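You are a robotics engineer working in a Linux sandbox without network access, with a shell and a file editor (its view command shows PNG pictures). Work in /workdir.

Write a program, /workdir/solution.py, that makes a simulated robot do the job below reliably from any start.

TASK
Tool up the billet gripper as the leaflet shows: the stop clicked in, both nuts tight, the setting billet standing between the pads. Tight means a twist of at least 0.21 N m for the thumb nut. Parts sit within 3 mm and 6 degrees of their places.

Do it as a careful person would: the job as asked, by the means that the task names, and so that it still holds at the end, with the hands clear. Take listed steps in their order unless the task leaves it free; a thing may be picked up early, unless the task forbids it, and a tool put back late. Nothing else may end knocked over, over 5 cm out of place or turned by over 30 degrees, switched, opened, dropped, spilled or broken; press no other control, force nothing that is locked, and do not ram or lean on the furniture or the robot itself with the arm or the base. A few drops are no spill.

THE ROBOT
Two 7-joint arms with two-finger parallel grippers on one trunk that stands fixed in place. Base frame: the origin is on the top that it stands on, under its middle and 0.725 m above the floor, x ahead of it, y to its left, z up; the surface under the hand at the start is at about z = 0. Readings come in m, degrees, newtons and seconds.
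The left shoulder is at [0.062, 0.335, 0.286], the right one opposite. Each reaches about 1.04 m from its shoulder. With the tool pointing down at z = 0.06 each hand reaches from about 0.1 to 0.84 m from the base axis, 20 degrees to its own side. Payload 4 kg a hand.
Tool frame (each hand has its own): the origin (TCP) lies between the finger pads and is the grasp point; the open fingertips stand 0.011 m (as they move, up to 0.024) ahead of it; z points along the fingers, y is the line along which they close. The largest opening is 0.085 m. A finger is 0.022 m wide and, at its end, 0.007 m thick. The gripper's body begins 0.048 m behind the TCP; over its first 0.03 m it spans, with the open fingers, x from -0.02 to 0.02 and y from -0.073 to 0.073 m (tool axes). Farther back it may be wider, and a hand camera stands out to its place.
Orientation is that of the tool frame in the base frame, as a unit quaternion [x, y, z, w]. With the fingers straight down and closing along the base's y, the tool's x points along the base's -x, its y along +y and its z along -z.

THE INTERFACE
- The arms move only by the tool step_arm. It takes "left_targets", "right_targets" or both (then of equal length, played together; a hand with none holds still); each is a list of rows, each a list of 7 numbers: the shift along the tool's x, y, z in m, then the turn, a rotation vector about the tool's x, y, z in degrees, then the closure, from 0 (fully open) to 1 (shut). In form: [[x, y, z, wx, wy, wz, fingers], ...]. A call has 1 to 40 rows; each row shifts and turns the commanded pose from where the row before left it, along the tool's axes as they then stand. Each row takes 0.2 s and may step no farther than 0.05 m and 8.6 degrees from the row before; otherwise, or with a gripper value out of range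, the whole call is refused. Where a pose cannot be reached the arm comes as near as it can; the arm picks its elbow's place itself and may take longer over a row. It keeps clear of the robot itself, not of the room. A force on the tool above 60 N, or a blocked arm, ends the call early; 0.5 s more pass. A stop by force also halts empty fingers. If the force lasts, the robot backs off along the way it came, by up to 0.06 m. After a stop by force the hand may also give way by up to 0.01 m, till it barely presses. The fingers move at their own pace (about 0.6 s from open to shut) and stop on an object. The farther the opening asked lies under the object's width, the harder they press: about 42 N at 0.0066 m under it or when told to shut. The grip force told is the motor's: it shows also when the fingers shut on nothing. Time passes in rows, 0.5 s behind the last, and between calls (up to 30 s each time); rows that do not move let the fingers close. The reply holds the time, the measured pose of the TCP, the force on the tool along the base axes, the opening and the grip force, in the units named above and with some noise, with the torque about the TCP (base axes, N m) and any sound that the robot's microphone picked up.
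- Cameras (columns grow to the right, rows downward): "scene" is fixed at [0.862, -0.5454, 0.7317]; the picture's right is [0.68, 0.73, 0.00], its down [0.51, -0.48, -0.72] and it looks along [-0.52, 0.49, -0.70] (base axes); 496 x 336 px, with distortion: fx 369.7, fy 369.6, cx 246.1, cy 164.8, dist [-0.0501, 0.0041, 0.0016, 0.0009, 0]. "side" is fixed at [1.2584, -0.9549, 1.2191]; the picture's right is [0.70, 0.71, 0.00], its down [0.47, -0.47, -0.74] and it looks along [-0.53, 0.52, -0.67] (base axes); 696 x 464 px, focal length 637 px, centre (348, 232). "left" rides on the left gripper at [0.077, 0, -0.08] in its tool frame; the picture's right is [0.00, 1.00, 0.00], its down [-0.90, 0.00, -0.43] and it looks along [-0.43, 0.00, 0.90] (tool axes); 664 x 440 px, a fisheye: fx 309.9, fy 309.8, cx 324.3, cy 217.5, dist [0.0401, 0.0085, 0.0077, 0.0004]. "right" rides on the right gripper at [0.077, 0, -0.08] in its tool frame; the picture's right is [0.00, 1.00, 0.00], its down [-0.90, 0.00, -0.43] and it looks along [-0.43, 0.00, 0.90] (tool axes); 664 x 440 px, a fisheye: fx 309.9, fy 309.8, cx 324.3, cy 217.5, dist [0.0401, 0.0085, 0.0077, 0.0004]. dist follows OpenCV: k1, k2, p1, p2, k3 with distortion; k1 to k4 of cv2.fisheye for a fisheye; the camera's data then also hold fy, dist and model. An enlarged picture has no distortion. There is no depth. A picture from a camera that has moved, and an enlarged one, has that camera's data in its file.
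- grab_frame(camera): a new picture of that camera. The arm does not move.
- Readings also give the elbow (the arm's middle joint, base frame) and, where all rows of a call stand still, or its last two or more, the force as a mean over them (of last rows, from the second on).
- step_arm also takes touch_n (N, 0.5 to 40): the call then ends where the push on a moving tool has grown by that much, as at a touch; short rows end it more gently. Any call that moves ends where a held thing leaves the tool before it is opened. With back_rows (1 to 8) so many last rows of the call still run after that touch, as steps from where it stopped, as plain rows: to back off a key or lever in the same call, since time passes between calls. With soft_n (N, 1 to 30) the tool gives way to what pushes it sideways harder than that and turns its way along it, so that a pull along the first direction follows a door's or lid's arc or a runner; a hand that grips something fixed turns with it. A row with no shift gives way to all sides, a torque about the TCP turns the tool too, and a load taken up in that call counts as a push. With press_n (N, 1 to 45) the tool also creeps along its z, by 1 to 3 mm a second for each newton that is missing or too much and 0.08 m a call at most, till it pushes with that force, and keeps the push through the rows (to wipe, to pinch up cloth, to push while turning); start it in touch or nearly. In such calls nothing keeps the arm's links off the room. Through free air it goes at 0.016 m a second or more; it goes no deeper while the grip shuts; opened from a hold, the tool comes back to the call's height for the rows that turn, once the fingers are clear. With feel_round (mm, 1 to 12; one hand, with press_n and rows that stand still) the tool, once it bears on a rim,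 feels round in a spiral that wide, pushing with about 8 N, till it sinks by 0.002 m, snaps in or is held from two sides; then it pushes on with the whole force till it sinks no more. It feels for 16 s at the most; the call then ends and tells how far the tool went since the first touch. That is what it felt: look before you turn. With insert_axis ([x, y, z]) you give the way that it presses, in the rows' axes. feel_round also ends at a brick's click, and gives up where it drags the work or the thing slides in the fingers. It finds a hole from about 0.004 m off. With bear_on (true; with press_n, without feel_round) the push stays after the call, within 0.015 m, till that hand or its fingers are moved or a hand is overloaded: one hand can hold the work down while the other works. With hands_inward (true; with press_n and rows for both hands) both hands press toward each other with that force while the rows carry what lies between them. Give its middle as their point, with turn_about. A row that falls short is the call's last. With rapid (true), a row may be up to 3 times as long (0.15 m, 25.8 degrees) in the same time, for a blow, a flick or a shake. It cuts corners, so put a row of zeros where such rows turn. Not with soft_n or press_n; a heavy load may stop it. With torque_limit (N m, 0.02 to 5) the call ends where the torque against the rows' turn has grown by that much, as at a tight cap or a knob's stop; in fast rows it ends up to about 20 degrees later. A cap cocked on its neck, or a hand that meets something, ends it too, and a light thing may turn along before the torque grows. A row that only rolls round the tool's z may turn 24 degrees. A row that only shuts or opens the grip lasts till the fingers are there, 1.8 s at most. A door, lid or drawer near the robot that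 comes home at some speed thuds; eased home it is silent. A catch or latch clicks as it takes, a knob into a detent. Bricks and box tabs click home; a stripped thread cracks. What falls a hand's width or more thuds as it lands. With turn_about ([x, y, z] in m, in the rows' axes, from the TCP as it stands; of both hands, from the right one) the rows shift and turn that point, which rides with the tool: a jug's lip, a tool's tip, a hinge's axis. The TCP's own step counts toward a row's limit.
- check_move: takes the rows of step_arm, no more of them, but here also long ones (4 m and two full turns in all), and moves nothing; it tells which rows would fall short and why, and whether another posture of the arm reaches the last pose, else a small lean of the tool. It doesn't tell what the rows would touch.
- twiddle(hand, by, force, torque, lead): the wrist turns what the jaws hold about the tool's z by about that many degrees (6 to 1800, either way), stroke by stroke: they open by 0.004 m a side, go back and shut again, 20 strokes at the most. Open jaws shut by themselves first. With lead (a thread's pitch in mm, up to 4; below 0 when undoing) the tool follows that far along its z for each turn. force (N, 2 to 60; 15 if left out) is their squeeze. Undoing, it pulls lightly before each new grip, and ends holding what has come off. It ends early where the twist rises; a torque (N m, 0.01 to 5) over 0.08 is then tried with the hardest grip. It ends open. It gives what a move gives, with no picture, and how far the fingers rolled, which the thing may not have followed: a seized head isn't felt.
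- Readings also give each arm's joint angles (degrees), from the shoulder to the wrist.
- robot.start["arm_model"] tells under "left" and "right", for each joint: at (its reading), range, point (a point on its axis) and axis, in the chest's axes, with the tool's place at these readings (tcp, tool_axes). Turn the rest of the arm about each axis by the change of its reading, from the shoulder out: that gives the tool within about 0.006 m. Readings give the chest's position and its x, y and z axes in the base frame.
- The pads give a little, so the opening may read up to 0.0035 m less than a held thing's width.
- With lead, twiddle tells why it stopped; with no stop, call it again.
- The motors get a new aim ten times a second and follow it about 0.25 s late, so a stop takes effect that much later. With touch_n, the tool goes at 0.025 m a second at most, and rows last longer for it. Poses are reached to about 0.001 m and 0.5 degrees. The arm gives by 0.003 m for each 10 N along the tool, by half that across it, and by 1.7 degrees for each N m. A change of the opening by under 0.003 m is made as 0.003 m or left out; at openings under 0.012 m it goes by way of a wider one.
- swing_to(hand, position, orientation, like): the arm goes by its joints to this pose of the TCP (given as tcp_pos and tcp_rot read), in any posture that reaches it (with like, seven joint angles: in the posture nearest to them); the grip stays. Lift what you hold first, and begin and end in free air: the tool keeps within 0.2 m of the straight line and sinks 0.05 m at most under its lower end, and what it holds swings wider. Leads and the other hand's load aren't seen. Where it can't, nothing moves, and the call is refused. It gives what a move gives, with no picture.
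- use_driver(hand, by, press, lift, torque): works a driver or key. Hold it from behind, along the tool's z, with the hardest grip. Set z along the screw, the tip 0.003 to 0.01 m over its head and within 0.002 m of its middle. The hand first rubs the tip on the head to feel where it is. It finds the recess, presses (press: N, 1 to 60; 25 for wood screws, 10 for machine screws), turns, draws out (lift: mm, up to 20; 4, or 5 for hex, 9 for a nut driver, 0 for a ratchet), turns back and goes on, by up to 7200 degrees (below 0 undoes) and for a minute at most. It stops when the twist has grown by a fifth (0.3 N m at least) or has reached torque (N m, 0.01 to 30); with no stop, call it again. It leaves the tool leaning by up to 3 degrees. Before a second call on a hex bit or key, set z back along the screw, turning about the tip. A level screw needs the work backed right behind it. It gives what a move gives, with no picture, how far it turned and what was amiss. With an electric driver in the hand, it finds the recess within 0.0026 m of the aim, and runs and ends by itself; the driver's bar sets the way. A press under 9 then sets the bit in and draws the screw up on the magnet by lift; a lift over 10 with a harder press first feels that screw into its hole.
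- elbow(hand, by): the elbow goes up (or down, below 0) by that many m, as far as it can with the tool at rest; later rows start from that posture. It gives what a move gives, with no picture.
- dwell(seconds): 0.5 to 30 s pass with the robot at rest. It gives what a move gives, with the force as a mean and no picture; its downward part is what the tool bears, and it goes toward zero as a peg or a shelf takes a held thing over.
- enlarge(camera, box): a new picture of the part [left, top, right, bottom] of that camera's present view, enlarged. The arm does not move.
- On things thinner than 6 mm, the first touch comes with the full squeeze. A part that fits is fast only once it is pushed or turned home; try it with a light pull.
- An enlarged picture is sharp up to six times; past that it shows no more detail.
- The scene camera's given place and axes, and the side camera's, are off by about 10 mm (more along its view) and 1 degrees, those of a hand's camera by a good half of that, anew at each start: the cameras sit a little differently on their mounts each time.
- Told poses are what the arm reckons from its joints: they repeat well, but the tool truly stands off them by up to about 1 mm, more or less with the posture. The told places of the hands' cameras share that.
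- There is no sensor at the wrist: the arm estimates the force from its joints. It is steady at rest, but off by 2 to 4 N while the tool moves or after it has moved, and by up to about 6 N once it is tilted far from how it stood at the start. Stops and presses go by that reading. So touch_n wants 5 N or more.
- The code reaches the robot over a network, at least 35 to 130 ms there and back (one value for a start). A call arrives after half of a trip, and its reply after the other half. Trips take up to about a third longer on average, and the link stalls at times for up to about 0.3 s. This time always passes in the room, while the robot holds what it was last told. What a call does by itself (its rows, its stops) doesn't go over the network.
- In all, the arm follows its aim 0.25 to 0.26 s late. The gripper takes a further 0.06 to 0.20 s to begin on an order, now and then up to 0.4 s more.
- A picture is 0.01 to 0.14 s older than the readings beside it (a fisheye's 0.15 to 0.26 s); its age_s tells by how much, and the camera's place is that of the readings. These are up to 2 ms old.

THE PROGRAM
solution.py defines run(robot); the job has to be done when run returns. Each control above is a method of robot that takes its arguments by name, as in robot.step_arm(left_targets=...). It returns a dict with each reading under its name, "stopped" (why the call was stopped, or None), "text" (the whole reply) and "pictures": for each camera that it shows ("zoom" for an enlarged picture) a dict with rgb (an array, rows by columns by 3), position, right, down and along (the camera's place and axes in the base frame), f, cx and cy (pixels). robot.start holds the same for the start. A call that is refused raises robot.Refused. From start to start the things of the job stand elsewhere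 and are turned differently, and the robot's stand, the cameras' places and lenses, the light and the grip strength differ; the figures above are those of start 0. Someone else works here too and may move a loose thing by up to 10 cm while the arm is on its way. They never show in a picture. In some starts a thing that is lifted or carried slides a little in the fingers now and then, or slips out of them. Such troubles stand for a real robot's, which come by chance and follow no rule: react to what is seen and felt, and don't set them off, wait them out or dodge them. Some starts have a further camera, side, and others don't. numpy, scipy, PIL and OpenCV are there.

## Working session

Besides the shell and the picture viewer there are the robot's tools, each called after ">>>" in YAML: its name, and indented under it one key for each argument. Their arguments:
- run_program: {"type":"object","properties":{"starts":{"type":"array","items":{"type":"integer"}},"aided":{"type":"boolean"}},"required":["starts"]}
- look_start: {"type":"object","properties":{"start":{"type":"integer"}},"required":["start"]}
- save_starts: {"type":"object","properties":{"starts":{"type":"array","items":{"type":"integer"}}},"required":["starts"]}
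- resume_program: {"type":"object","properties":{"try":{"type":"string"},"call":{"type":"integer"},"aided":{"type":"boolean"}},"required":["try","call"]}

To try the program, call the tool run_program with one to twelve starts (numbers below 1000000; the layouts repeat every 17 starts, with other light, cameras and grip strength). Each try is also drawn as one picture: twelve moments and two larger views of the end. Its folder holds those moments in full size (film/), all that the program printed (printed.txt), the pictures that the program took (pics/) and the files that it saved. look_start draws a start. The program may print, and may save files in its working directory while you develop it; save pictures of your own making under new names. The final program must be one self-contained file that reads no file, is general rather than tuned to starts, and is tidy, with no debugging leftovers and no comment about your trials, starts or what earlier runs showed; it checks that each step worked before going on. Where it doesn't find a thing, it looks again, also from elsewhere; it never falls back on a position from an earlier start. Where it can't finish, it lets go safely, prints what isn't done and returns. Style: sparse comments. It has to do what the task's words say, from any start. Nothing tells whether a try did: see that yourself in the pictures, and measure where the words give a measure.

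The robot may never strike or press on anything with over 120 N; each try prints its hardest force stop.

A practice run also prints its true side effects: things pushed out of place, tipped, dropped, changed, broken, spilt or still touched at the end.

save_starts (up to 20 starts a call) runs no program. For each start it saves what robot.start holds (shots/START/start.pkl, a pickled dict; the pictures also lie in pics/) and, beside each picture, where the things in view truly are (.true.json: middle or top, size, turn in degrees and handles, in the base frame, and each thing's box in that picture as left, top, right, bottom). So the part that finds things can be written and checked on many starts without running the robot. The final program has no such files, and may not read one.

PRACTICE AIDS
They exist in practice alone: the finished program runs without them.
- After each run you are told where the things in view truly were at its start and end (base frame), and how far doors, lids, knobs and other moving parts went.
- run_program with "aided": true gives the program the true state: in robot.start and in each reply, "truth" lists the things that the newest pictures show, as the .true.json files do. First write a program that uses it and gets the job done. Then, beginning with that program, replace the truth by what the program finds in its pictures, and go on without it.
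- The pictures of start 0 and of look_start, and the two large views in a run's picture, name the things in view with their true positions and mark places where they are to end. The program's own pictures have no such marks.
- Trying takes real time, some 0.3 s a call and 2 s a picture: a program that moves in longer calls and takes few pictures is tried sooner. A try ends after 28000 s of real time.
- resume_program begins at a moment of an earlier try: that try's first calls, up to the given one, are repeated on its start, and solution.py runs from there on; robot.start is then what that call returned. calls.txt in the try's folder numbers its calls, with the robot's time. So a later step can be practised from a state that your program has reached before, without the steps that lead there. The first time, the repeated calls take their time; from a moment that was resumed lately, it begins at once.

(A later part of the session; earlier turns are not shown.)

```bash
cd /workdir; for s in 34 35 37; do echo == $s; grep -E "SETBACK|STEP|inserted|pick |gone|other|no view|refused|reply.*twiddle" runs/011_start$s/log.txt | cut -c1-200; done | head -190
```

```text
== 34
[60 c33 v10] === STEP end stop call 33 view 10
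[60 c33 v10] pick end stop [ 118.7 -150.8   38.5] yaw 75.1 tilt 165.0 3.193 [ 73.  31.  -0. 139.   2.  25.   1.] put None
[89 c43 v12] SETBACK the end stop is not in the jaws
[124 c56 v15] === STEP end stop call 56 view 15
[124 c56 v15] pick end stop [  55.6 -204.3   36.7] yaw 61.5 tilt 150.0 6.398 [ 75.  38.  -0. 140. -13.  32.  -1.] put None
[159 c79 v19] inserted 0 [ 0.25 -0.18  2.12 -0.25  0.14 -0.41]
[180 c90 v20] === STEP gripper finger call 90 view 20
[180 c90 v20] pick gripper finger [619.1 -45.9  44.8] yaw 72.9 tilt 180.0 2.575 [27. 58.  0. 63. -0. 60. 46.] put None
[221 c115 v24] inserted 0 [ 0.21 -0.16  0.9   0.13  0.09  0.05]
[225 c119 v25] === STEP gripper finger call 119 view 25
[225 c119 v25] pick gripper finger [ 350.8 -133.1   50.3] yaw -54.8 tilt 165.0 8.446 [ 21.  34.  -0. 122. -29.  31. -50.] put [ 429.6 -262.3   49.9] yaw 120.0 tilt 165.0
[259 c138 v28] pick gripper finger [ 439.2 -272.7   44.9] yaw 30.0 tilt 180.0 2.538 [  8.  34.   0. 118.  -0.  28.  22.] put None
[295 c161 v32] inserted 0 [-0.06  0.47  0.75 -0.09 -0.03  0.17]
[299 c165 v33] === STEP thumb nut call 165 view 33
[299 c165 v33] pick thumb nut [ 491.  -145.7   28.7] yaw 76.5 tilt 165.0 3.298 [ 14.  41.   0. 111. -33.  25.  92.] put None
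[337 c188 v37] inserted 0 [ 0.39  0.52  8.58  0.17 -0.25 -0.2 ]
[407 c196 v38]    reply twiddle by=800 lead=1.25 torque=0.21 ['fingers rolled: 800.0', 'strokes: 6']
[469 c198 v38]    reply twiddle by=800 lead=1.25 torque=0.21 ['fingers rolled: 800.0', 'strokes: 6']
[524 c200 v38]    reply twiddle by=800 lead=1.25 torque=0.21 ['fingers rolled: 542.0', 'strokes: 5', 'stopped: the twist at the wrist rose to the torque asked for']
[535 c201 v38]    reply twiddle by=20 lead=1.25 torque=0.3 ['fingers rolled: 1.0', 'strokes: 2', 'stopped: the twist at the wrist rose to the torque asked for']
[538 c204 v39] === STEP thumb nut call 204 view 39
[538 c204 v39] pick thumb nut [ 249.1 -157.8   28.7] yaw 0.5 tilt 165.0 2.396 [ 33.  35.  -0. 130. -17.  29. -16.] put None
[576 c228 v43] inserted 0 [ 0.31 -0.28  8.18  0.29 -0.17  0.13]
[647 c236 v44]    reply twiddle by=800 lead=1.25 torque=0.21 ['fingers rolled: 800.0', 'strokes: 6']
[708 c238 v44]    reply twiddle by=800 lead=1.25 torque=0.21 ['fingers rolled: 740.0', 'strokes: 5']
[773 c240 v44]    reply twiddle by=800 lead=1.25 torque=0.21 ['fingers rolled: 604.0', 'strokes: 6', 'stopped: the twist at the wrist rose to the torque asked for']
[785 c241 v44]    reply twiddle by=20 lead=1.25 torque=0.3 ['fingers rolled: 1.0', 'strokes: 2', 'stopped: the twist at the wrist rose to the torque asked for']
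[787 c244 v45] === STEP jaw pad call 244 view 45
[787 c244 v45] pick jaw pad [272.1 -44.8  54.6] yaw 171.3 tilt 180.0 2.307 [ 53.  31.  -0. 123.   0.  26. 118.] put None
[834 c267 v49] inserted 0 [ 0.31 -0.25  1.63  0.16  0.2   0.19]
[839 c271 v50] === STEP jaw pad call 271 view 50
[839 c271 v50] pick jaw pad [540.9 -57.7  54.8] yaw -10.5 tilt 180.0 2.656 [ 29.  48.  -0.  82.  -0.  50. -40.] put None
[873 c295 v54] inserted 0 [-0.1   0.14  1.35  0.14  0.57 -0.15]
[877 c299 v55] === STEP setting billet call 299 view 55
[877 c299 v55] pick setting billet [ 736.3 -151.8   84.7] yaw 38.6 tilt 180.0 1.228 [15. 68.  0. 32.  0. 81. 24.] put None
[921 c323 v59] inserted 0 [ 1.31 -0.01  0.92  0.26 -0.13 -0.11]
== 35
[71 c33 v10] === STEP end stop call 33 view 10
[71 c33 v10] pick end stop [ 220.4 -173.    38.5] yaw 77.4 tilt 165.0 2.944 [ 53.  32.   0. 135.  13.  28.  12.] put None
[101 c44 v12] SETBACK the end stop is not in the jaws
[128 c57 v15] === STEP end stop call 57 view 15
[128 c57 v15] pick end stop [ 273.4 -172.    38.9] yaw 38.7 tilt 180.0 2.437 [ 36.  28.   0. 140.  -0.  12.   2.] put None
[159 c78 v19] inserted 0 [ 0.52  0.15  2.13  0.09 -0.12 -0.11]
[174 c88 v20] === STEP gripper finger call 88 view 20
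[174 c88 v20] pick gripper finger [ 618.2 -272.4   45.1] yaw -13.0 tilt 165.0 2.339 [  3.  60.  -0.  60.  -4.  75. -15.] put None
[212 c111 v24] inserted 0 [ 0.24  0.16  0.95  0.22 -0.08  0.18]
[217 c115 v25] === STEP gripper finger call 115 view 25
[217 c115 v25] pick gripper finger [ 248.  -248.3   44.8] yaw -11.4 tilt 165.0 3.629 [ 14.  30.  -0. 138. -14.  26. -11.] put None
[256 c140 v29] inserted 0 [ 0.16 -0.21  1.1   0.02 -0.06  0.19]
[260 c144 v30] === STEP thumb nut call 144 view 30
[260 c144 v30] pick thumb nut [ 565.1 -124.6   28.7] yaw 15.0 tilt 165.0 2.057 [21. 59. -0. 64. -2. 72. -5.] put None
[298 c169 v34] inserted 0 [ 0.45 -0.83  8.52 -0.17  0.38  0.33]
[368 c177 v35]    reply twiddle by=800 lead=1.25 torque=0.21 ['fingers rolled: 800.0', 'strokes: 6']
[428 c179 v35]    reply twiddle by=800 lead=1.25 torque=0.21 ['fingers rolled: 740.0', 'strokes: 5']
[494 c181 v35]    reply twiddle by=800 lead=1.25 torque=0.21 ['fingers rolled: 630.0', 'strokes: 6', 'stopped: the twist at the wrist rose to the torque asked for']
[506 c182 v35]    reply twiddle by=20 lead=1.25 torque=0.3 ['fingers rolled: 1.0', 'strokes: 2', 'stopped: the twist at the wrist rose to the torque asked for']
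[508 c185 v36] === STEP thumb nut call 185 view 36
[508 c185 v36] pick thumb nut [ 193.6 -115.8   28.7] yaw 64.1 tilt 165.0 3.425 [ 59.  35.  -0. 128.   2.  31.   3.] put None
[549 c209 v40] inserted 0 [ 0.16 -0.37  8.26  0.21 -0.02 -0.01]
[609 c217 v41]    reply twiddle by=800 lead=1.25 torque=0.21 ['fingers rolled: 800.0', 'strokes: 5']
[671 c219 v41]    reply twiddle by=800 lead=1.25 torque=0.21 ['fingers rolled: 800.0', 'strokes: 6']
[734 c221 v41]    reply twiddle by=800 lead=1.25 torque=0.21 ['fingers rolled: 563.0', 'strokes: 6', 'stopped: the twist at the wrist rose to the torque asked for']
[746 c222 v41]    reply twiddle by=20 lead=1.25 torque=0.3 ['fingers rolled: 1.0', 'strokes: 2', 'stopped: the twist at the wrist rose to the torque asked for']
[749 c225 v42] === STEP jaw pad call 225 view 42
[749 c225 v42] pick jaw pad [ 446.7 -185.4   54. ] yaw 74.6 tilt 165.0 2.351 [ 10.  34.  -0. 120. -36.  23.  97.] put None
[798 c250 v46] inserted 0 [ 0.66  0.    0.28 -0.07 -0.02  0.07]
[802 c254 v47] === STEP jaw pad call 254 view 47
[802 c254 v47] pick jaw pad [264.8 -80.9  52.6] yaw -169.3 tilt 180.0 2.797 [ 50.  29.   0. 129.   0.  22. 140.] put [ 464.  -221.9   52.4] yaw -0.0 tilt 180.0
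[849 c274 v50] pick jaw pad [ 459.5 -215.4   54.1] yaw -90.0 tilt 180.0 2.552 [  16.   36.    0.  112.   -0.   33. -106.] put None
[888 c297 v54] inserted 0 [ 0.49 -0.28  0.94 -0.03  0.04  0.12]
[892 c301 v55] === STEP setting billet call 301 view 55
[892 c301 v55] pick setting billet [664.7  38.2  83.6] yaw 100.4 tilt 165.0 1.585 [ 25.  65.  -0.  41. -15.  71.  80.] put None
[941 c326 v59] inserted 0 [ 1.18  0.17  0.57  0.04 -0.12 -0.04]
== 37
[60 c33 v10] === STEP end stop call 33 view 10
[60 c33 v10] pick end stop [ 240.3 -211.3   38.7] yaw 28.2 tilt 165.0 3.094 [ 32.  32.   0. 135.  -2.  29.  -2.] put None
[109 c56 v14] inserted 0 [ 0.47  0.33  1.91 -0.03  0.13  0.02]
[124 c66 v15] === STEP gripper finger call 66 view 15
[124 c66 v15] pick gripper finger [ 552.9 -166.1   45.4] yaw 5.7 tilt 180.0 3.985 [ 18.  46.  -0.  90.   0.  44. -13.] put None
[131 c72 v17]   other [ 541.8 -171.4   19.4] yaw -164.2 tilt 90.0 0.352
[153 c82 v20] pick gripper finger [ 475.2 -208.9   44.5] yaw 16.0 tilt 180.0 3.485 [ 16.  38.  -0. 109.   0.  33.  -0.] put None
[198 c105 v24] inserted 0 [-0.3   0.26  0.91  0.24  0.35 -0.17]
[203 c109 v25] === STEP gripper finger call 109 view 25
[203 c109 v25] pick gripper finger [712.   59.9  49.9] yaw 53.7 tilt 165.0 2.352 [28. 67. -0. 41. -8. 58. 29.] put [ 503.5 -262.2   49.9] yaw -30.0 tilt 165.0
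[230 c122 v27] SETBACK a swing was stopped: stopped (right hand): the held thing left the tool; the commanded pose is now the measured one
[254 c135 v30] === STEP gripper finger call 135 view 30
[254 c135 v30] pick gripper finger [ 568.5 -240.9   43.9] yaw 68.3 tilt 165.0 4.149 [  2.  43.  -0.  99. -25.  34.  87.] put None
[296 c157 v34] inserted 0 [ 0.49 -0.3   1.47 -0.08 -0.02 -0.15]
[300 c161 v35] === STEP thumb nut call 161 view 35
[300 c161 v35] pick thumb nut [618.  -16.2  27.3] yaw 45.4 tilt 180.0 2.248 [29. 61.  0. 59.  0. 60. 16.] put None
[336 c185 v39] inserted 0 [ 0.18  0.53  7.76  0.02  0.03 -0.23]
[406 c193 v40]    reply twiddle by=800 lead=1.25 torque=0.21 ['fingers rolled: 800.0', 'strokes: 6']
[467 c195 v40]    reply twiddle by=800 lead=1.25 torque=0.21 ['fingers rolled: 800.0', 'strokes: 6']
[522 c197 v40]    reply twiddle by=800 lead=1.25 torque=0.21 ['fingers rolled: 552.0', 'strokes: 5', 'stopped: the twist at the wrist rose to the torque asked for']
[534 c198 v40]    reply twiddle by=20 lead=1.25 torque=0.3 ['fingers rolled: 1.0', 'strokes: 2', 'stopped: the twist at the wrist rose to the torque asked for']
[536 c201 v41] === STEP thumb nut call 201 view 41
[536 c201 v41] pick thumb nut [353.  -67.2  28.7] yaw -149.3 tilt 165.0 5.898 [ 26.  38. -25. 131.  93.  18.  76.] put None
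[586 c224 v45] inserted 0 [ 1.06  0.35  8.33 -0.13  0.05 -0.25]
[656 c232 v46]    reply twiddle by=800 lead=1.25 torque=0.21 ['fingers rolled: 800.0', 'strokes: 6']
[717 c234 v46]    reply twiddle by=800 lead=1.25 torque=0.21 ['fingers rolled: 800.0', 'strokes: 5']
[780 c236 v46]    reply twiddle by=800 lead=1.25 torque=0.21 ['fingers rolled: 553.0', 'strokes: 6', 'stopped: the twist at the wrist rose to the torque asked for']
[791 c237 v46]    reply twiddle by=20 lead=1.25 torque=0.3 ['fingers rolled: 1.0', 'strokes: 2', 'stopped: the twist at the wrist rose to the torque asked for']
[794 c240 v47] === STEP jaw pad call 240 view 47
[794 c240 v47] pick jaw pad [ 637.7 -230.7   54.5] yaw 6.4 tilt 165.0 2.42 [ 9. 63. -0. 49. -1. 82. -3.] put None
[811 c252 v49] SETBACK a swing was stopped: stopped (right hand): the held thing left the tool; the commanded pose is now the measured one
[837 c266 v52] === STEP jaw pad call 266 view 52
[837 c266 v52] pick jaw pad [ 632.4 -215.2   53.8] yaw 9.7 tilt 165.0 2.309 [11. 63. -0. 50. -0. 82. -1.] put None
[877 c289 v56] inserted 0 [ 0.29  0.22  0.65  0.44 -0.39  0.1 ]
[882 c293 v57] === STEP jaw pad call 293 view 57
[882 c293 v57] pick jaw pad [354.2   2.   54.3] yaw -171.0 tilt 180.0 3.72 [ 48.  38.   0. 106.  -0.  36. 141.] put None
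[922 c317 v61] inserted 0 [-0.   -0.2   1.1  -0.08  0.24 -0.17]
[927 c321 v62] === STEP setting billet call 321 view 62
[927 c321 v62] pick setting billet [ 694.8 -180.    84.8] yaw 24.8 tilt 180.0 2.278 [13. 58.  0. 52.  0. 69. 12.] put None
[964 c343 v66] inserted 0 [ 0.55  0.02  0.7   0.01 -0.33  0.02]
```

View /workdir/runs/011_start34/film.png

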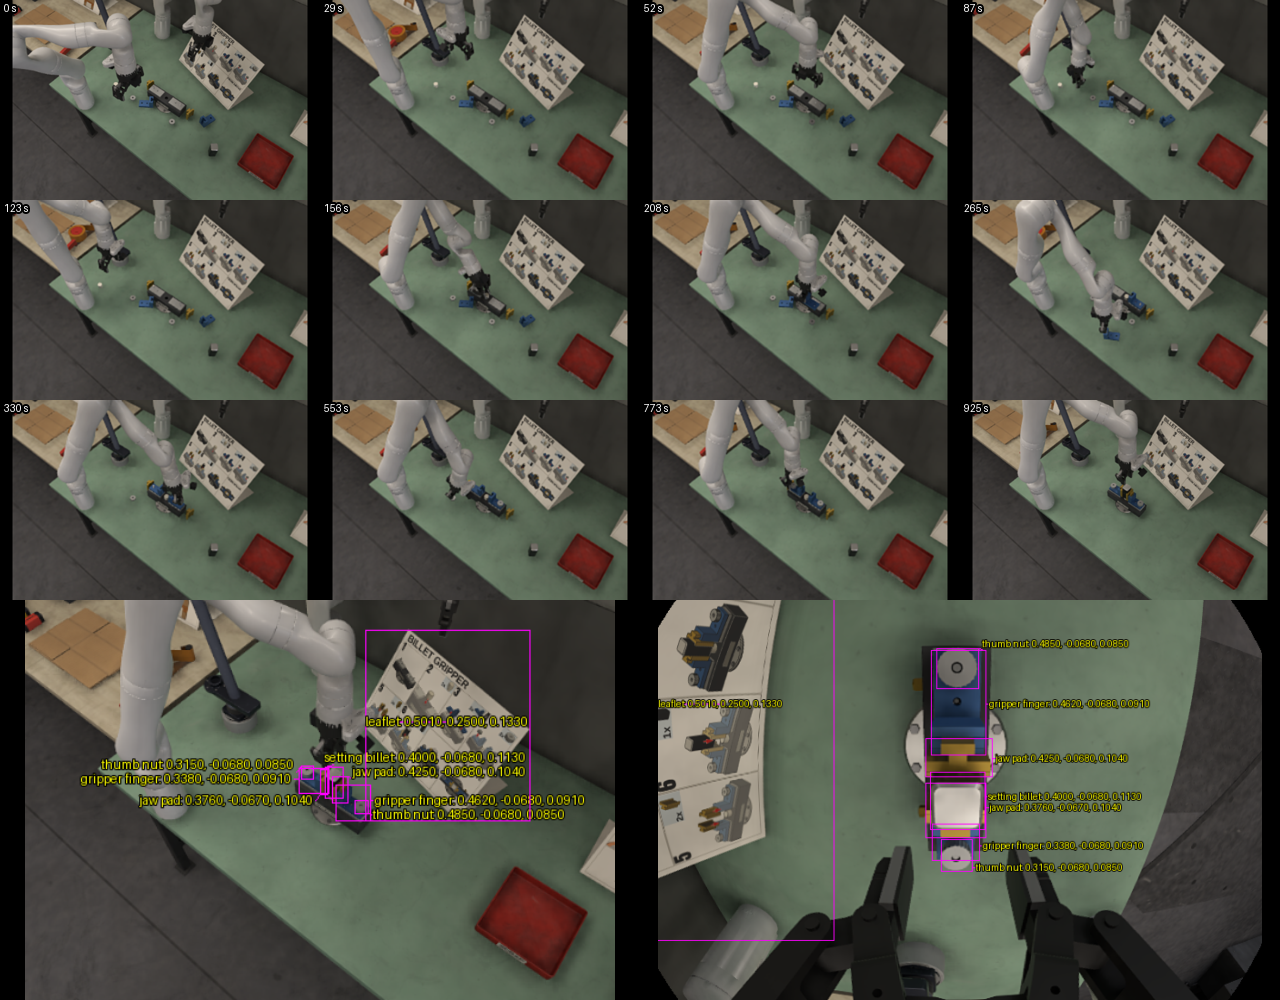

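```bash
cd /workdir && for s in 34 35; do echo == $s; awk '$1>=33 && $1<=47' runs/011_start$s/moves.txt | cut -c1-260; grep -E "c(3[3-9]|4[0-9]|5[0-8]) " runs/011_start$s/log.txt | cut -c1-200; done
```

```text
== 34
34 71.8 step_arm r [400.7 -68.8 195.6] yaw -170.0 tilt 179.6 F [-1.9, -1.6, 0.1] Mz 0.05 w 0.0351 0.0 [ 34.  23.  -4. 100.   2.  57. 151.] []
35 80.1 swing_to r [ 123.7 -132.3  110.8] yaw 75.3 tilt 165.1 F [0.6, -1.8, 0.4] Mz -0.1 w 0.0351 0.1 [ 72.  19.  -0. 132.   1.  44.   2.] []
36 81.2 dwell seconds=0.5 r [ 123.8 -132.1  110.8] yaw 75.3 tilt 165.1 F [0.5, -1.8, 0.4] Mz -0.09 w 0.0351 0.0 [ 72.  19.  -0. 132.   1.  44.   2.] []
38 82.3 dwell seconds=0.5 r [ 123.8 -132.1  110.8] yaw 75.3 tilt 165.1 F [0.5, -1.8, 0.3] Mz -0.1 w 0.0351 0.0 [ 72.  19.  -0. 132.   1.  44.   2.] []
40 84.0 step_arm touch_n=10 r [ 121.4 -137.6   87.4] yaw 75.2 tilt 164.9 F [0.2, -0.9, 0.0] Mz -0.03 w 0.0351 0.1 [ 72.  22.  -0. 135.   1.  38.   2.] []
41 86.8 step_arm touch_n=8 r [ 118.6 -150.2   38. ] yaw 74.5 tilt 165.1 F [-0.1, -1.9, -0.5] Mz 0.11 w 0.0351 0.1 [ 73.  31.   0. 139.   2.  25.  -0.] []
42 87.9 step_arm r [ 118.6 -150.3   37.9] yaw 74.6 tilt 165.0 F [0.1, -1.8, -0.4] Mz 0.09 w 0.0 23.1 [ 73.  31.   0. 140.   2.  25.  -0.] []
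43 88.9 step_arm r [ 118.6 -150.3   37.9] yaw 74.6 tilt 165.0 F [0.1, -1.9, -0.4] Mz 0.1 w 0.0 23.5 [ 73.  31.   0. 140.   2.  25.  -0.] []
44 90.0 dwell seconds=0.5 r [ 118.6 -150.3   37.9] yaw 74.6 tilt 165.0 F [0.1, -1.8, -0.5] Mz 0.1 w 0.0 23.7 [ 73.  31.   0. 140.   2.  25.  -0.] []
45 91.2 step_arm r [ 118.6 -150.3   37.9] yaw 74.6 tilt 165.0 F [0.0, -1.8, -0.3] Mz 0.1 w 0.0347 0.0 [ 73.  31.   0. 140.   2.  25.  -0.] []
46 93.1 step_arm r [ 123.4 -130.1  116.1] yaw 74.6 tilt 165.0 F [0.1, -2.7, 0.2] Mz -0.17 w 0.0347 0.0 [ 72.  18.  -1. 132.   2.  45.   0.] []
47 94.5 step_arm r [ 123.3 -130.1  115.8] yaw 74.6 tilt 165.0 F [0.2, -2.7, 0.1] Mz -0.17 w 0.085 0.1 [ 72.  18.  -1. 132.   2.  45.   0.] []
[60 c33 v10] calibrated [400.4 -68.6   0. ] yaw -0.0 tilt 0.0 0.725 [-3.86 -5.68 -4.4  -0.35  0.09  0.2 ]
[60 c33 v10] gripper finger [([0.321, -0.138], 0.77), ([0.626, -0.022], 0.82), ([0.626, -0.022], 0.82), ([0.321, -0.138], 0.77)]
[60 c33 v10] jaw pad [([0.267, -0.044], 0.79), ([0.536, -0.057], 0.78)]
[60 c33 v10] setting billet [([0.736, -0.152], 0.67)]
[60 c33 v10] end stop [([0.118, -0.155], 0.83), ([0.493, -0.141], 0.32)]
[60 c33 v10] thumb nut [([0.244, -0.158], 0.79), ([0.492, -0.141], 0.76)]
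[60 c33 v10] === STEP end stop call 33 view 10
[60 c33 v10] pick end stop [ 118.7 -150.8   38.5] yaw 75.1 tilt 165.0 3.193 [ 73.  31.  -0. 139.   2.  25.   1.] put None
[72 c34 v10] route [0, 1] 0 [ 73.  19.  -0. 132.   1.  44.   2.]
[82 c39 v12] confirm end stop [ 117.3 -154.3    0. ] yaw -104.9 tilt 0.0 0.849 [-0.32  0.77  0.04 -0.   -0.    0.  ]
[87 c41 v12] at part [ 0.18 -0.21 -0.55 -0.06 -0.46 -0.43]
[89 c43 v12] SETBACK the end stop is not in the jaws
[94 c47 v12] route [0, 1] 0 [ 72.  -7.  -0. 137.   0.  50. 118.]
[102 c50 v13] route [0, 1] 0 [  72.   -7.    0.  137.   -0.   50. -152.]
[118 c53 v14] route [0, 1] 0 [ 72.  -7.  -0. 137.  -0.  50. -62.]
[124 c56 v15] end stop [([0.051, -0.212], 0.74), ([0.231, 0.445], 0.33)]
[124 c56 v15] === STEP end stop call 56 view 15
[124 c56 v15] pick end stop [  55.6 -204.3   36.7] yaw 61.5 tilt 150.0 6.398 [ 75.  38.  -0. 140. -13.  32.  -1.] put None
[127 c57 v15] route [0, 1] 0 [ 73.  27.   0. 131.  -8.  52.  -6.]
== 35
34 83.3 step_arm r [399.4 -66.7 195.3] yaw -169.7 tilt 179.8 F [2.0, -0.6, -2.6] Mz 0.1 w 0.0351 0.0 [ 35.  23.  -4. 100.   2.  57. 151.] []
35 87.5 swing_to r [307.3 -97.3 190. ] yaw 133.5 tilt 172.5 F [1.0, 0.0, -2.1] Mz 0.02 w 0.0351 0.1 [ 45.  18.  -1. 110.   4.  60.  85.] []
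36 91.7 swing_to r [ 224.7 -153.6  110.9] yaw 77.5 tilt 165.2 F [0.0, -0.4, -1.1] Mz 0.0 w 0.0351 0.1 [ 53.  21.  -1. 128.   9.  45.  16.] []
37 92.9 dwell seconds=0.5 r [ 224.8 -153.5  111. ] yaw 77.5 tilt 165.2 F [0.1, -0.6, -1.3] Mz -0.01 w 0.0351 0.0 [ 53.  21.  -1. 128.   9.  45.  16.] []
39 94.1 dwell seconds=0.5 r [ 224.8 -153.5  111. ] yaw 77.5 tilt 165.2 F [0.2, -0.6, -1.2] Mz -0.01 w 0.0351 0.1 [ 53.  21.  -1. 128.   9.  45.  16.] []
41 95.9 step_arm touch_n=10 r [ 223.6 -161.    86.8] yaw 77.2 tilt 164.6 F [1.3, 1.8, -1.9] Mz -0.05 w 0.0351 0.0 [ 53.  24.  -1. 130.  10.  40.  15.] []
42 98.5 step_arm touch_n=8 r [ 221.4 -173.    38.4] yaw 77.6 tilt 165.0 F [0.6, -1.0, -1.8] Mz 0.09 w 0.0351 0.1 [ 53.  32.   1. 135.  12.  28.  14.] []
43 99.7 step_arm r [ 221.3 -172.9   38.4] yaw 77.6 tilt 165.0 F [0.5, -1.3, -1.8] Mz 0.09 w 0.0 21.0 [ 53.  32.   1. 135.  12.  28.  14.] []
44 100.7 step_arm r [ 221.4 -172.9   38.4] yaw 77.6 tilt 165.0 F [0.3, -1.1, -1.9] Mz 0.11 w 0.0 21.5 [ 53.  32.   1. 135.  12.  28.  14.] []
45 101.8 dwell seconds=0.5 r [ 221.4 -172.9   38.4] yaw 77.6 tilt 165.0 F [0.4, -1.1, -1.8] Mz 0.1 w 0.0 21.4 [ 53.  32.   1. 135.  12.  28.  14.] []
46 103.0 step_arm r [ 221.4 -172.9   38.4] yaw 77.6 tilt 165.0 F [0.5, -0.9, -1.8] Mz 0.1 w 0.0348 0.0 [ 53.  32.   1. 135.  12.  28.  14.] []
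47 105.0 step_arm r [ 225.  -152.9  115.5] yaw 77.6 tilt 165.0 F [1.6, -2.4, -4.6] Mz -0.03 w 0.0348 0.1 [ 52.  20.  -2. 128.   9.  46.  16.] []
[71 c33 v10] calibrated [399.8 -67.2  -0. ] yaw -180.0 tilt 0.0 0.759 [-4.09 -1.31 -0.88 -0.24 -0.36 -0.27]
[71 c33 v10] gripper finger [([0.27, -0.253], 0.89), ([0.27, -0.253], 0.88), ([0.64, -0.277], 0.81), ([0.64, -0.277], 0.81)]
[71 c33 v10] jaw pad [([0.446, -0.187], 0.72), ([0.269, -0.082], 0.77)]
[71 c33 v10] setting billet [([0.664, 0.042], 0.8)]
[71 c33 v10] end stop [([0.193, -0.12], 0.36), ([0.56, -0.125], 0.34), ([0.219, -0.177], 0.84)]
[71 c33 v10] thumb nut [([0.191, -0.12], 0.75), ([0.56, -0.126], 0.76)]
[71 c33 v10] === STEP end stop call 33 view 10
[71 c33 v10] pick end stop [ 220.4 -173.    38.5] yaw 77.4 tilt 165.0 2.944 [ 53.  32.   0. 135.  13.  28.  12.] put None
[83 c34 v10] route [0, 6, 1] 0 [ 54.  21.  -0. 128.   8.  45.  17.]
[94 c40 v12] confirm end stop [ 220.1 -177.4   -0. ] yaw -102.6 tilt 0.0 0.845 [ 0.62 -0.15  0.02 -0.   -0.    0.  ]
[98 c42 v12] at part [ 0.33  0.1  -0.13  0.05  0.07  0.12]
[101 c44 v12] SETBACK the end stop is not in the jaws
[106 c48 v12] route [0, 1] 0 [ 44.  -2.  -0. 133.   0.  49. 146.]
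[115 c51 v13] route [0, 1] 0 [ 44.  -2.  -0. 133.   0.  49.  56.]
[121 c54 v14] route [0, 1] 0 [ 44.  -2.   0. 133.  -0.  49. -34.]
[128 c57 v15] end stop [([0.273, -0.172], 0.78)]
[128 c57 v15] === STEP end stop call 57 view 15
[128 c57 v15] pick end stop [ 273.4 -172.    38.9] yaw 38.7 tilt 180.0 2.437 [ 36.  28.   0. 140.  -0.  12.   2.] put None
[132 c58 v15] route [0, 1] 0 [ 36.  14.   0. 135.  -0.  31.   2.]
```

```bash
cd /workdir && s=37; awk '($1>=109 && $1<=127) || ($1>=240 && $1<=256)' runs/011_start$s/moves.txt | cut -c1-330; grep -E "c(1[12][0-9]|13[0-5]|2[45][0-9]|26[0-6]) " runs/011_start$s/log.txt | cut -c1-200; cat runs/011_start37/printed.txt; ls runs/011_start37
```

```text
110 206.2 step_arm r [463.2 -67.7 177.5] yaw 179.7 tilt 179.7 F [-0.4, 0.4, -1.8] Mz 0.02 w 0.0316 0.0 [ 33.  30.   0.  91.  -0.  59. 147.] []
111 214.2 swing_to r [700.7  44.4 121.9] yaw 53.8 tilt 165.0 F [-1.2, 0.7, 0.7] Mz 0.08 w 0.0316 0.0 [28. 60.  1. 44. -9. 63. 29.] []
112 215.2 dwell seconds=0.5 r [700.7  44.3 122.1] yaw 53.8 tilt 165.0 F [-1.2, 0.8, 0.8] Mz 0.09 w 0.0316 0.0 [28. 60.  1. 44. -9. 63. 30.] []
114 216.4 dwell seconds=0.5 r [700.6  44.3 122. ] yaw 53.8 tilt 165.0 F [-1.0, 0.8, 0.8] Mz 0.07 w 0.0316 0.0 [28. 60.  1. 44. -9. 63. 30.] []
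116 218.1 step_arm touch_n=10 r [703.3  49.3  98.8] yaw 53.7 tilt 165.0 F [-1.4, -0.7, 2.0] Mz 0.09 w 0.0316 0.1 [28. 62.  1. 43. -9. 62. 30.] []
117 220.8 step_arm touch_n=8 r [712.3  59.2  49.6] yaw 53.4 tilt 165.1 F [-0.8, -0.4, 2.3] Mz 0.08 w 0.0316 0.1 [29. 67.  1. 41. -9. 58. 29.] []
118 222.0 step_arm r [712.4  59.2  49.4] yaw 53.4 tilt 165.1 F [-1.0, -0.5, 2.4] Mz 0.1 w 0.02 41.6 [29. 67.  1. 41. -9. 58. 29.] []
119 223.0 step_arm r [712.4  59.2  49.4] yaw 53.4 tilt 165.1 F [-0.9, -0.7, 2.3] Mz 0.1 w 0.02 42.1 [29. 67.  1. 41. -9. 58. 29.] []
120 224.4 step_arm r [711.8  58.4  94.8] yaw 53.4 tilt 165.1 F [-1.8, 0.1, -2.0] Mz -0.07 w 0.02 41.4 [29. 64.  1. 39. -8. 63. 28.] []
121 227.5 swing_to r [ 655.1 -126.6  280.1] yaw 7.9 tilt 167.2 F [-1.0, -0.3, -1.0] Mz 0.14 w 0.02 41.8 [ 22.  38.   1.  59.   6.  72. -15.] []
122 230.4 swing_to r [ 543.  -248.5  117.7] yaw -25.1 tilt 165.2 F [-1.4, 0.5, 1.0] Mz 0.13 w 0.0 34.0 [ 15.  31.  -1. 106.  19.  33. -56.] ['heard: thud', 'stopped (right hand): the held thing left the tool; the commanded pose is now the measured one']
123 231.4 dwell seconds=0.5 r [ 543.2 -248.5  117.8] yaw -25.0 tilt 165.2 F [-1.6, 0.3, 0.8] Mz 0.16 w 0.0 33.6 [ 15.  31.  -1. 106.  19.  33. -56.] []
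124 232.6 step_arm r [ 543.2 -248.4  117.7] yaw -25.0 tilt 165.2 F [-1.7, 0.4, 0.7] Mz 0.16 w 0.0308 0.0 [ 15.  31.  -1. 106.  19.  33. -56.] []
125 233.4 step_arm r [ 543.2 -248.4  117.7] yaw -25.0 tilt 165.2 F [-1.7, 0.4, 0.8] Mz 0.16 w 0.0308 0.1 [ 15.  31.  -1. 106.  19.  33. -56.] []
126 234.6 step_arm r [ 543.2 -248.4  117.7] yaw -25.0 tilt 165.2 F [-1.7, 0.4, 0.8] Mz 0.16 w 0.0853 0.0 [ 15.  31.  -1. 106.  19.  33. -56.] []
127 240.9 swing_to r [ 543.  -248.4  189.6] yaw -169.8 tilt 179.7 F [-1.9, 0.6, -0.8] Mz 0.06 w 0.0853 0.0 [  27.   32.   28.   89.  -16.   63. -166.] []
241 795.5 step_arm r [585.1 -67.8 166.9] yaw -21.6 tilt 179.5 F [0.5, 1.7, -0.6] Mz 0.01 w 0.0552 0.0 [ 30.  44.   6.  67.  -4.  69. -46.] []
242 798.4 swing_to r [ 657.5 -228.5  126.7] yaw 6.3 tilt 165.1 F [0.9, 0.5, -1.2] Mz 0.19 w 0.0552 0.0 [ 9. 63. -0. 36. -0. 95. -3.] []
243 799.5 dwell seconds=0.5 r [ 657.4 -228.2  126.9] yaw 6.3 tilt 165.1 F [0.7, 0.4, -1.0] Mz 0.2 w 0.0552 0.2 [ 9. 63. -0. 36. -0. 95. -3.] []
245 800.7 dwell seconds=0.5 r [ 657.4 -228.2  126.9] yaw 6.3 tilt 165.1 F [0.6, 0.5, -1.2] Mz 0.2 w 0.0552 0.0 [ 9. 63. -0. 36. -0. 95. -3.] []
247 802.4 step_arm touch_n=10 r [ 650.1 -229.5  103.1] yaw 5.8 tilt 164.7 F [-0.5, 2.5, 0.8] Mz 0.29 w 0.0552 0.0 [ 9. 63. -0. 41. -0. 91. -3.] []
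248 805.2 step_arm touch_n=8 r [ 637.5 -230.3   53.5] yaw 5.9 tilt 165.3 F [-1.7, 2.1, 1.5] Mz 0.28 w 0.0552 0.0 [ 9. 63. -1. 50. -0. 82. -3.] []
249 806.6 step_arm r [ 637.6 -230.4   53.7] yaw 5.9 tilt 165.3 F [-1.8, 2.0, 1.6] Mz 0.26 w 0.044 41.5 [ 9. 63. -1. 50. -0. 82. -3.] []
250 807.6 step_arm r [ 637.6 -230.4   53.7] yaw 5.9 tilt 165.3 F [-1.7, 2.1, 1.7] Mz 0.27 w 0.044 41.6 [ 9. 63. -1. 50. -0. 82. -3.] []
251 809.0 step_arm r [ 637.6 -230.3   98.6] yaw 5.9 tilt 165.3 F [-0.5, 1.0, -3.1] Mz 0.07 w 0.044 41.6 [ 9. 60. -1. 48. -0. 87. -3.] []
252 810.8 swing_to r [ 633.8 -211.1  117.8] yaw 16.6 tilt 166.7 F [-1.0, 2.2, -0.2] Mz 0.24 w 0.0 22.0 [12. 58.  1. 49. -0. 86.  5.] ['stopped (right hand): the held thing left the tool; the commanded pose is now the measured one']
253 811.9 dwell seconds=0.5 r [ 634.7 -212.   118.4] yaw 16.4 tilt 166.4 F [-1.3, 1.1, -0.4] Mz 0.17 w 0.0 30.1 [12. 58.  1. 48.  0. 87.  5.] []
254 813.3 step_arm r [ 634.7 -212.   118.3] yaw 16.4 tilt 166.3 F [-1.2, 1.0, -0.5] Mz 0.18 w 0.0552 0.1 [12. 58.  1. 48.  0. 87.  5.] []
255 814.0 step_arm r [ 634.7 -212.   118.3] yaw 16.4 tilt 166.3 F [-1.2, 0.8, -0.5] Mz 0.17 w 0.0552 0.1 [12. 58.  1. 48.  0. 87.  5.] []
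256 815.2 step_arm r [ 634.7 -212.   118.3] yaw 16.4 tilt 166.3 F [-1.1, 1.1, -0.6] Mz 0.18 w 0.0853 0.1 [12. 58.  1. 48.  0. 87.  5.] []
[206 c110 v25] route [0, 1] 0.006 [27. 60.  0. 44. -7. 63. 29.]
[216 c115 v27] confirm gripper finger [691.5  78.4  -0.1] yaw -36.4 tilt 0.0 0.881 [-0.22 -0.38 -0.05 -0.01 -0.   -0.16]
[221 c117 v27] at part [ 0.6  -0.26 -0.21 -0.19 -0.02 -0.24]
[224 c120 v27] route [0, 11, 1] 0 [ 16.  30.  -0. 115.  25.  27. -67.]
[230 c122 v27]    reply swing_to ['heard: thud', 'stopped (right hand): the held thing left the tool; the commanded pose is now the measured one']
[230 c122 v27] SETBACK a swing was stopped: stopped (right hand): the held thing left the tool; the commanded pose is now the measured one
[235 c126 v27] route [0, 1] 0 [  26.   32.   27.   89.  -15.   63. -166.]
[242 c129 v28] route [0, 1] 0 [  9.  30.   0.  88.  -0.  62. -89.]
[248 c132 v29] route [0, 1] 0 [ 9. 30.  0. 88. -0. 62.  1.]
[254 c135 v30] gripper finger [([0.579, -0.216], 0.88), ([0.579, -0.216], 0.88)]
[254 c135 v30] === STEP gripper finger call 135 view 30
[254 c135 v30] pick gripper finger [ 568.5 -240.9   43.9] yaw 68.3 tilt 165.0 4.149 [  2.  43.  -0.  99. -25.  34.  87.] put None
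[794 c240 v47] body seen 0.887 [ 0.12  0.04  0.15  0.   -0.   -0.  ]
[794 c240 v47]   mounted thumb nut 0.935 [ 0.13  0.12 -0.3  -0.    0.   -0.  ]
[794 c240 v47] inspect thumb nut [ 0.13  0.12 -0.3  -0.    0.   -0.  ]
[794 c240 v47] === STEP jaw pad call 240 view 47
[794 c240 v47] pick jaw pad [ 637.7 -230.7   54.5] yaw 6.4 tilt 165.0 2.42 [ 9. 63. -0. 49. -1. 82. -3.] put None
[796 c241 v47] route [0, 1] 0 [ 9. 63.  0. 36. -1. 96. -3.]
[801 c246 v49] confirm jaw pad [ 639.6 -230.2    0.7] yaw 5.7 tilt 0.0 0.888 [ 0.05  0.28 -0.13 -0.    0.01 -0.71]
[805 c248 v49] at part [-0.27  0.1  -0.84  0.22 -0.25  0.2 ]
[809 c251 v49] route [0, 9, 1] 0 [ 43.  26.   0.  94.  13.  50. 129.]
[811 c252 v49]    reply swing_to ['stopped (right hand): the held thing left the tool; the commanded pose is now the measured one']
[811 c252 v49] SETBACK a swing was stopped: stopped (right hand): the held thing left the tool; the commanded pose is now the measured one
[815 c256 v49] route [0, 8, 1] 0 [-13.  56. -61.  63.  47.  84. 151.]
[825 c260 v50] route [0, 1] 0 [12. 43. -0. 65.  0. 72. 88.]
[830 c263 v51] route [0, 1] 0 [12. 43. -0. 65.  0. 72. -2.]
[837 c266 v52] jaw pad [([0.634, -0.215], 0.91)]
[837 c266 v52] === STEP jaw pad call 266 view 52
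[837 c266 v52] pick jaw pad [ 632.4 -215.2   53.8] yaw 9.7 tilt 165.0 2.309 [11. 63. -0. 50. -0. 82. -1.] put None
The gripper is tooled up.
calls.txt
film
film.png
log.txt
moves.txt
pics
printed.txt
solution.py
states.pkl
views.pkl
```

```bash
cd /workdir && cat dev/nutturn.py; cat dev/vw.py; cat dev/tplan.py; cat dev/ed.py; for s in 34 35 37; do python3 dev/nutturn.py runs/011_start$s; done; grep twiddle runs/011_start34/moves.txt | cut -c1-250
```

```text
"""Tool yaw summed over the time a nut is held before it is screwed."""
import re,sys
for d in sys.argv[1:]:
    held=False;tot=0;out=[];first=None
    for l in open(f'/workdir/runs/{d}/moves.txt'):
        m=re.search(r' r \[(.*?)\] yaw (\S+) .* w (\S+) (\S+) ',l)
        if not m: continue
        yaw,w,f=map(float,m.groups()[1:]);h=f>8 and .027<w<.031
        if h and held: tot+=(yaw-last+180)%360-180
        if h and first is None: first=m.group(1).split()[:2]
        held,last=h,yaw
        if h: F=f
        if 'twiddle' in l and first: out.append((first,round(tot,1),F));tot=0;first=None
    print(d,out)
from tsurvey import *
def stream(f):
    f=open(f,'rb');o=[]
    while True:
        try:o.append(pickle.load(f))
        except EOFError:return o
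class R: start=None
def load_run(d):
    D=stream(f'/workdir/runs/{d}/views.pkl')
    files=sorted((f for f in glob.glob(f'/workdir/runs/{d}/pics/*.png') if not os.path.basename(f).startswith('000_')),key=lambda f:int(os.path.basename(f).split('_')[0]))
    for v,f in zip(D,files[-len(D):]): v['file']=f
    return {v['n']:v for v in D}
def job_at(v):
    R.start=R.start or pickle.load(open('/workdir/shots/0/start.pkl','rb'))
    job=Job(R);set_state(job,v['state']);job.arm.T,job.arm.joints,job.arm.width=v['T'],v['joints'],v['width']
    job.idle.joints=v['idle'];job.idle.T=job.idle.forward(v['idle'])[1][0]
    return job,view_of(v,job.lens)
def view_of(v,lens):
    return View(dict(v['picture'],rgb=np.array(Image.open(v['file']).convert('RGB'))),lens,v['T'],v['width'])
if __name__=='__main__':
    D=load_run(sys.argv[1]);ims=[]
    for n in map(int,sys.argv[4:]):
        im=np.array(Image.open(D[n]['file']).convert('RGB'));ims.append(np.pad(im,((0,664-im.shape[0]),(0,664-im.shape[1]),(0,0))))
    sheet(ims,int(sys.argv[2]),float(sys.argv[3]))
"""Planner and route check on all layouts, with true places and no robot."""
from tsurvey import *
import sol
def layout(s):
    st=pickle.load(open(f'/workdir/shots/{s}/start.pkl','rb'))
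    class R: start=st
    job=Job(R);b=job.bench
    cache=f'/workdir/shots/{s}/body.npy'
    if not os.path.exists(cache):
        p=st['pictures'];V=[View(p[a.side],Lens(np.eye(4),bench_tint([p[a.side]])),a.T,a.width) for a in (job.arm,job.idle)]
        grid,maps=b.colour_maps(V,'grey',.05);mean=maps.sum(0)/np.maximum(np.abs(maps).sum(0),1)
        long=s in(2,4,12)
        mean[(np.abs(grid[...,1]+.068)>.06) if not long else (np.abs(grid[...,0]-.21)>.09)]=-1
        g=match_rectangles(mean,grid,[(-0.135,0.135,-0.065,0.065,-0.6),(-0.105,0.105,-0.033,0.033,1)],[90*long],1)[0]
        np.save(cache,g)
    b.body.T=np.load(cache)
    if s not in(2,4,12): b.body.T[:2,3]=round(b.body.T[0,3]/.05)*.05,-.068;b.low,b.high,b.wall=np.array([-.1,-.38]),np.array([1.12,.44]),(1,.44)
    else: b.body.T[:2,3]={2:(.232,.05),4:(.182,0),12:(.232,.1)}[s];w=b.body.T[0,3]+.51;b.low,b.high,b.wall=np.array([w-.82,-.62]),np.array([w,.62]),(0,w)
    for t in truth(s):
        T=pose([*t['centre'][:2],0])@turn('z',t['yaw']+180*(t['name']=='gripper finger'))
        if t['name']=='leaflet' and norm(T[:2,3]-b.body.T[:2,3])<.45: b.leaflet.T=T
        if 'tray' in t['name']: b.tray.T=T
        for p in b.missing():
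            if p.kind.name==t['name']: p.T=T;break
    def put(arm,T,q): arm.T,arm.joints=T,q
    T=pointing_down(.45,.27,.42,20) if b.wall[0] else pointing_down(.33,.6,.45,60)
    put(job.idle,T,job.idle.inverse(T)[0])
    T=pointing_down(.56,-.1,.33,90);put(job.arm,T,job.arm.inverse(T)[0])
    job.time=0
    def swing(T,q): job.time+=1.25+np.abs(q-job.arm.joints).max()/20;job.n+=1;put(job.arm,T,q)
    job.arm.swing=swing;job.n=0
    return job
def dry(job,seat):
    b=job.bench;o=''
    for _ in range(5):
        plans=[(p,*pl) for p in b.parts if p.kind is seat.kind and not p.mounted and (pl:=Planner(job.pilot,p,seat).plan(p.T))]
        if not plans: raise Setback(o+' noplan')
        part,pick,put=min(plans,key=lambda pl:pl[1].cost+10*(pl[2] is not None))
        job.arm.width=pick.grip.width+PLAY;job.n=0
        job.pilot.travel(pick.empty,pick.joints[1])
        o+='%.0fmm'%(job.pilot.hand_gap(Hand(job.arm.width,None,(part,)),pick.tool)/MM)+('/%.0f>%.0f'%(lean_of(pick.tool),lean_of(put.tool)) if put else '/%.0f'%lean_of(pick.tool) if lean_of(pick.tool)>5 else '')+'+'*(job.n-1)
        job.load,job.grip,job.held=part,pick.grip,inv(pick.grip.tool);job.n=0;job.arm.T,job.arm.joints=pick.loaded,pick.joints[2]
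        to=put or Planner(job.pilot,part,seat).at_seat(job.grip)
        job.pilot.travel(to.loaded,to.joints[2],job.carrying());job.arm.T,job.arm.joints=to.empty,to.joints[1];o+='^'*(job.n-1)+' ';part.T=to.part
        if not put: break
    part.T=seat.target(b.body);part.mounted=True;seat.part=part
    return o
if __name__=='__main__':
  LOG['file']=''
  for s in map(int,sys.argv[1:]):
    job=layout(s);t=time.time();o=[]
    L=job.lookouts(job.bench.body.centre,.15)
    for T in L: job.pilot.travel(T)
    for seat in job.seats:
        try: o.append(seat.kind.name.split()[1][:3]+' '+dry(job,seat))
        except Setback as e: o.append('FAIL %s %s'%(seat.kind.name,e));break
    print(s,job.bench.body.T[:2,3],len(L),'| '.join(o),'swing %.0fs cpu %.0fs'%(job.time,time.time()-t),flush=True)
def sub(f,*pairs):
    s=open('/workdir/src/'+f).read()
    for a,b in pairs:
        if isinstance(a,tuple): a=s[s.index(a[0]):s.index(a[1],s.index(a[0])) if a[1] else None]
        assert a in s,(f,a)
        s=s.replace(a,b)
    open('/workdir/src/'+f,'w').write(s)
196 406.7 twiddle by=800 lead=1.25 torque=0.21 r [484.3 -68.  111.6] yaw -50.7 tilt 179.3 F [0.1, -0.1, -1.1] Mz -0.07 w 0.0425 0.1 [ 42.  38.  17.  93. -13.  51. -71.] ['fingers rolled: 800.0', 'strokes: 6']
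198 468.7 twiddle by=800 lead=1.25 torque=0.21 r [484.5 -68.3 106. ] yaw -130.7 tilt 179.4 F [-1.9, -1.0, -0.4] Mz 0.05 w 0.0425 0.1 [  54.   41.   37.   94.  -28.   54. -138.] ['fingers rolled: 800.0', 'strokes: 6']
200 523.6 twiddle by=800 lead=1.25 torque=0.21 r [484.8 -68.8 107. ] yaw -104.5 tilt 179.3 F [-0.8, -1.6, 1.4] Mz -0.01 w 0.0425 0.1 [  49.   39.   29.   94.  -24.   52. -116.] ['fingers rolled: 542.0', 'strokes: 5', 'stopped: the twist at the wrist 
201 535.3 twiddle by=20 lead=1.25 torque=0.3 r [484.6 -69.1 106.9] yaw -110.9 tilt 179.2 F [-1.5, -3.0, 1.9] Mz -0.1 w 0.0425 0.2 [  50.   40.   30.   94.  -25.   52. -121.] ['fingers rolled: 1.0', 'strokes: 2', 'stopped: the twist at the wrist rose 
236 646.9 twiddle by=800 lead=1.25 torque=0.21 r [315.8 -67.9 107.1] yaw -155.2 tilt 179.5 F [0.8, -1.3, 0.1] Mz -0.03 w 0.0433 0.1 [  82.   31.   51.  120.  -35.   44. -165.] ['fingers rolled: 800.0', 'strokes: 6']
238 707.7 twiddle by=800 lead=1.25 torque=0.21 r [314.8 -68.2 106.1] yaw -174.6 tilt 179.7 F [-0.7, -2.3, 1.1] Mz -0.13 w 0.0433 0.1 [  88.   36.   61.  120.  -43.   50. -175.] ['fingers rolled: 740.0', 'strokes: 5']
240 773.2 twiddle by=800 lead=1.25 torque=0.21 r [315.1 -68.3 105.2] yaw -23.5 tilt 179.9 F [-1.5, 0.3, 0.1] Mz -0.13 w 0.0425 0.1 [ 58.  25.  16. 119. -11.  37. -58.] ['fingers rolled: 604.0', 'strokes: 6', 'stopped: the twist at the wrist rose to t
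241 784.8 twiddle by=20 lead=1.25 torque=0.3 r [315.1 -68.2 105.1] yaw -28.4 tilt 179.8 F [0.1, -1.1, 1.2] Mz -0.16 w 0.0425 0.1 [ 59.  25.  17. 119. -12.  37. -62.] ['fingers rolled: 1.0', 'strokes: 2', 'stopped: the twist at the wrist rose to the tTraceback (most recent call last):
  File "/workdir/dev/nutturn.py", line 5, in <module>
    for l in open(f'/workdir/runs/{d}/moves.txt'):
             ~~~~^^^^^^^^^^^^^^^^^^^^^^^^^^^^^^^^
FileNotFoundError: [Errno 2] No such file or directory: '/workdir/runs/runs/011_start34/moves.txt'
Traceback (most recent call last):
  File "/workdir/dev/nutturn.py", line 5, in <module>
    for l in open(f'/workdir/runs/{d}/moves.txt'):
             ~~~~^^^^^^^^^^^^^^^^^^^^^^^^^^^^^^^^
FileNotFoundError: [Errno 2] No such file or directory: '/workdir/runs/runs/011_start35/moves.txt'
Traceback (most recent call last):
  File "/workdir/dev/nutturn.py", line 5, in <module>
    for l in open(f'/workdir/runs/{d}/moves.txt'):
             ~~~~^^^^^^^^^^^^^^^^^^^^^^^^^^^^^^^^
FileNotFoundError: [Errno 2] No such file or directory: '/workdir/runs/runs/011_start37/moves.txt'
```

```bash
cd /workdir && python3 dev/nutturn.py 011_start34 011_start35 011_start37; cat dev/tsurvey.py; cat runs/011_start34/printed.txt; tail -3 runs/011_start34/calls.txt
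```

```text
011_start34 [(['490.9', '-145.4'], -46.8, 31.5), (['248.3', '-157.6'], -75.3, 31.7)]
011_start35 [(['565.8', '-124.8'], -89.7, 28.5), (['193.6', '-115.6'], 115.9, 28.6)]
011_start37 [(['617.8', '-16.6'], -15.7, 41.8), (['353.8', '-67.'], -211.3, 41.8)]
import sys,os,json,glob;os.environ['OPENBLAS_NUM_THREADS']='1';sys.path.insert(0,'/workdir/dev')
from sol import *
from PIL import Image
LOG['file']=None
def truth(s):
    d={}
    for f in glob.glob(f'/workdir/shots/{s%17}/pics/*.true.json'):
        for t in json.load(open(f))['things']: d[(t['name'],tuple(t['centre']))]=t
    return list(d.values())
def sheet(ims,cols,sc,name='/workdir/pics/m.png'):
    ims=[cv2.resize(i,None,fx=sc,fy=sc,interpolation=cv2.INTER_AREA) for i in ims];ims+=[0*ims[0]]*(-len(ims)%cols)
    Image.fromarray(np.vstack([np.hstack(ims[i:i+cols]) for i in range(0,len(ims),cols)])).save(name)
if __name__=='__main__':
  ims=[]
  for s in map(int,sys.argv[1:]):
    D=pickle.load(open(f'/workdir/runs/008_start{s}/views.pkl','rb'));lens=Lens(np.eye(4),bench_tint([d[0] for d in D]))
    V=[View(p,lens,pose(r['right_tcp_pos'],Rotation.from_quat(r['right_tcp_rot']).as_matrix()),r['right_gripper_width']) for p,r in D]
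    b=Bench();t=time.time();b.find_body(V);print(s,'mount',fo(offset(np.eye(4),lens.mount)),fmt(b.body.T),time.time()-t)
    b.find_surroundings(V);print(fmt(b.leaflet.T),fmt(b.tray.T),time.time()-t);b.find_parts(V);print(time.time()-t)
    o=[]
    for p in b.parts+[b.leaflet]:
        if p.T is None: o.append('MISSING '+p.kind.name);continue
        q=min((q for q in truth(s) if q['name']==p.kind.name),key=lambda q:norm(q['centre']-p.centre));per=p.kind.period or 1
        o.append('%.1f/%.0f'%(norm((q['centre']-p.centre)[:2])/MM,(yawof(p.T)-q['yaw']+180*(p.kind is FINGER)+per/2)%per-per/2))
    print('ERR',o)
    ims.append(draw(V[2],[(t.kind.shape,t.T) for t in b.things() if t.kind.shape]))
  sheet(ims,2,1)
The gripper is tooled up.
325 923.5 s step_arm
326 924.6 s dwell
327 924.6 s enlarge
```

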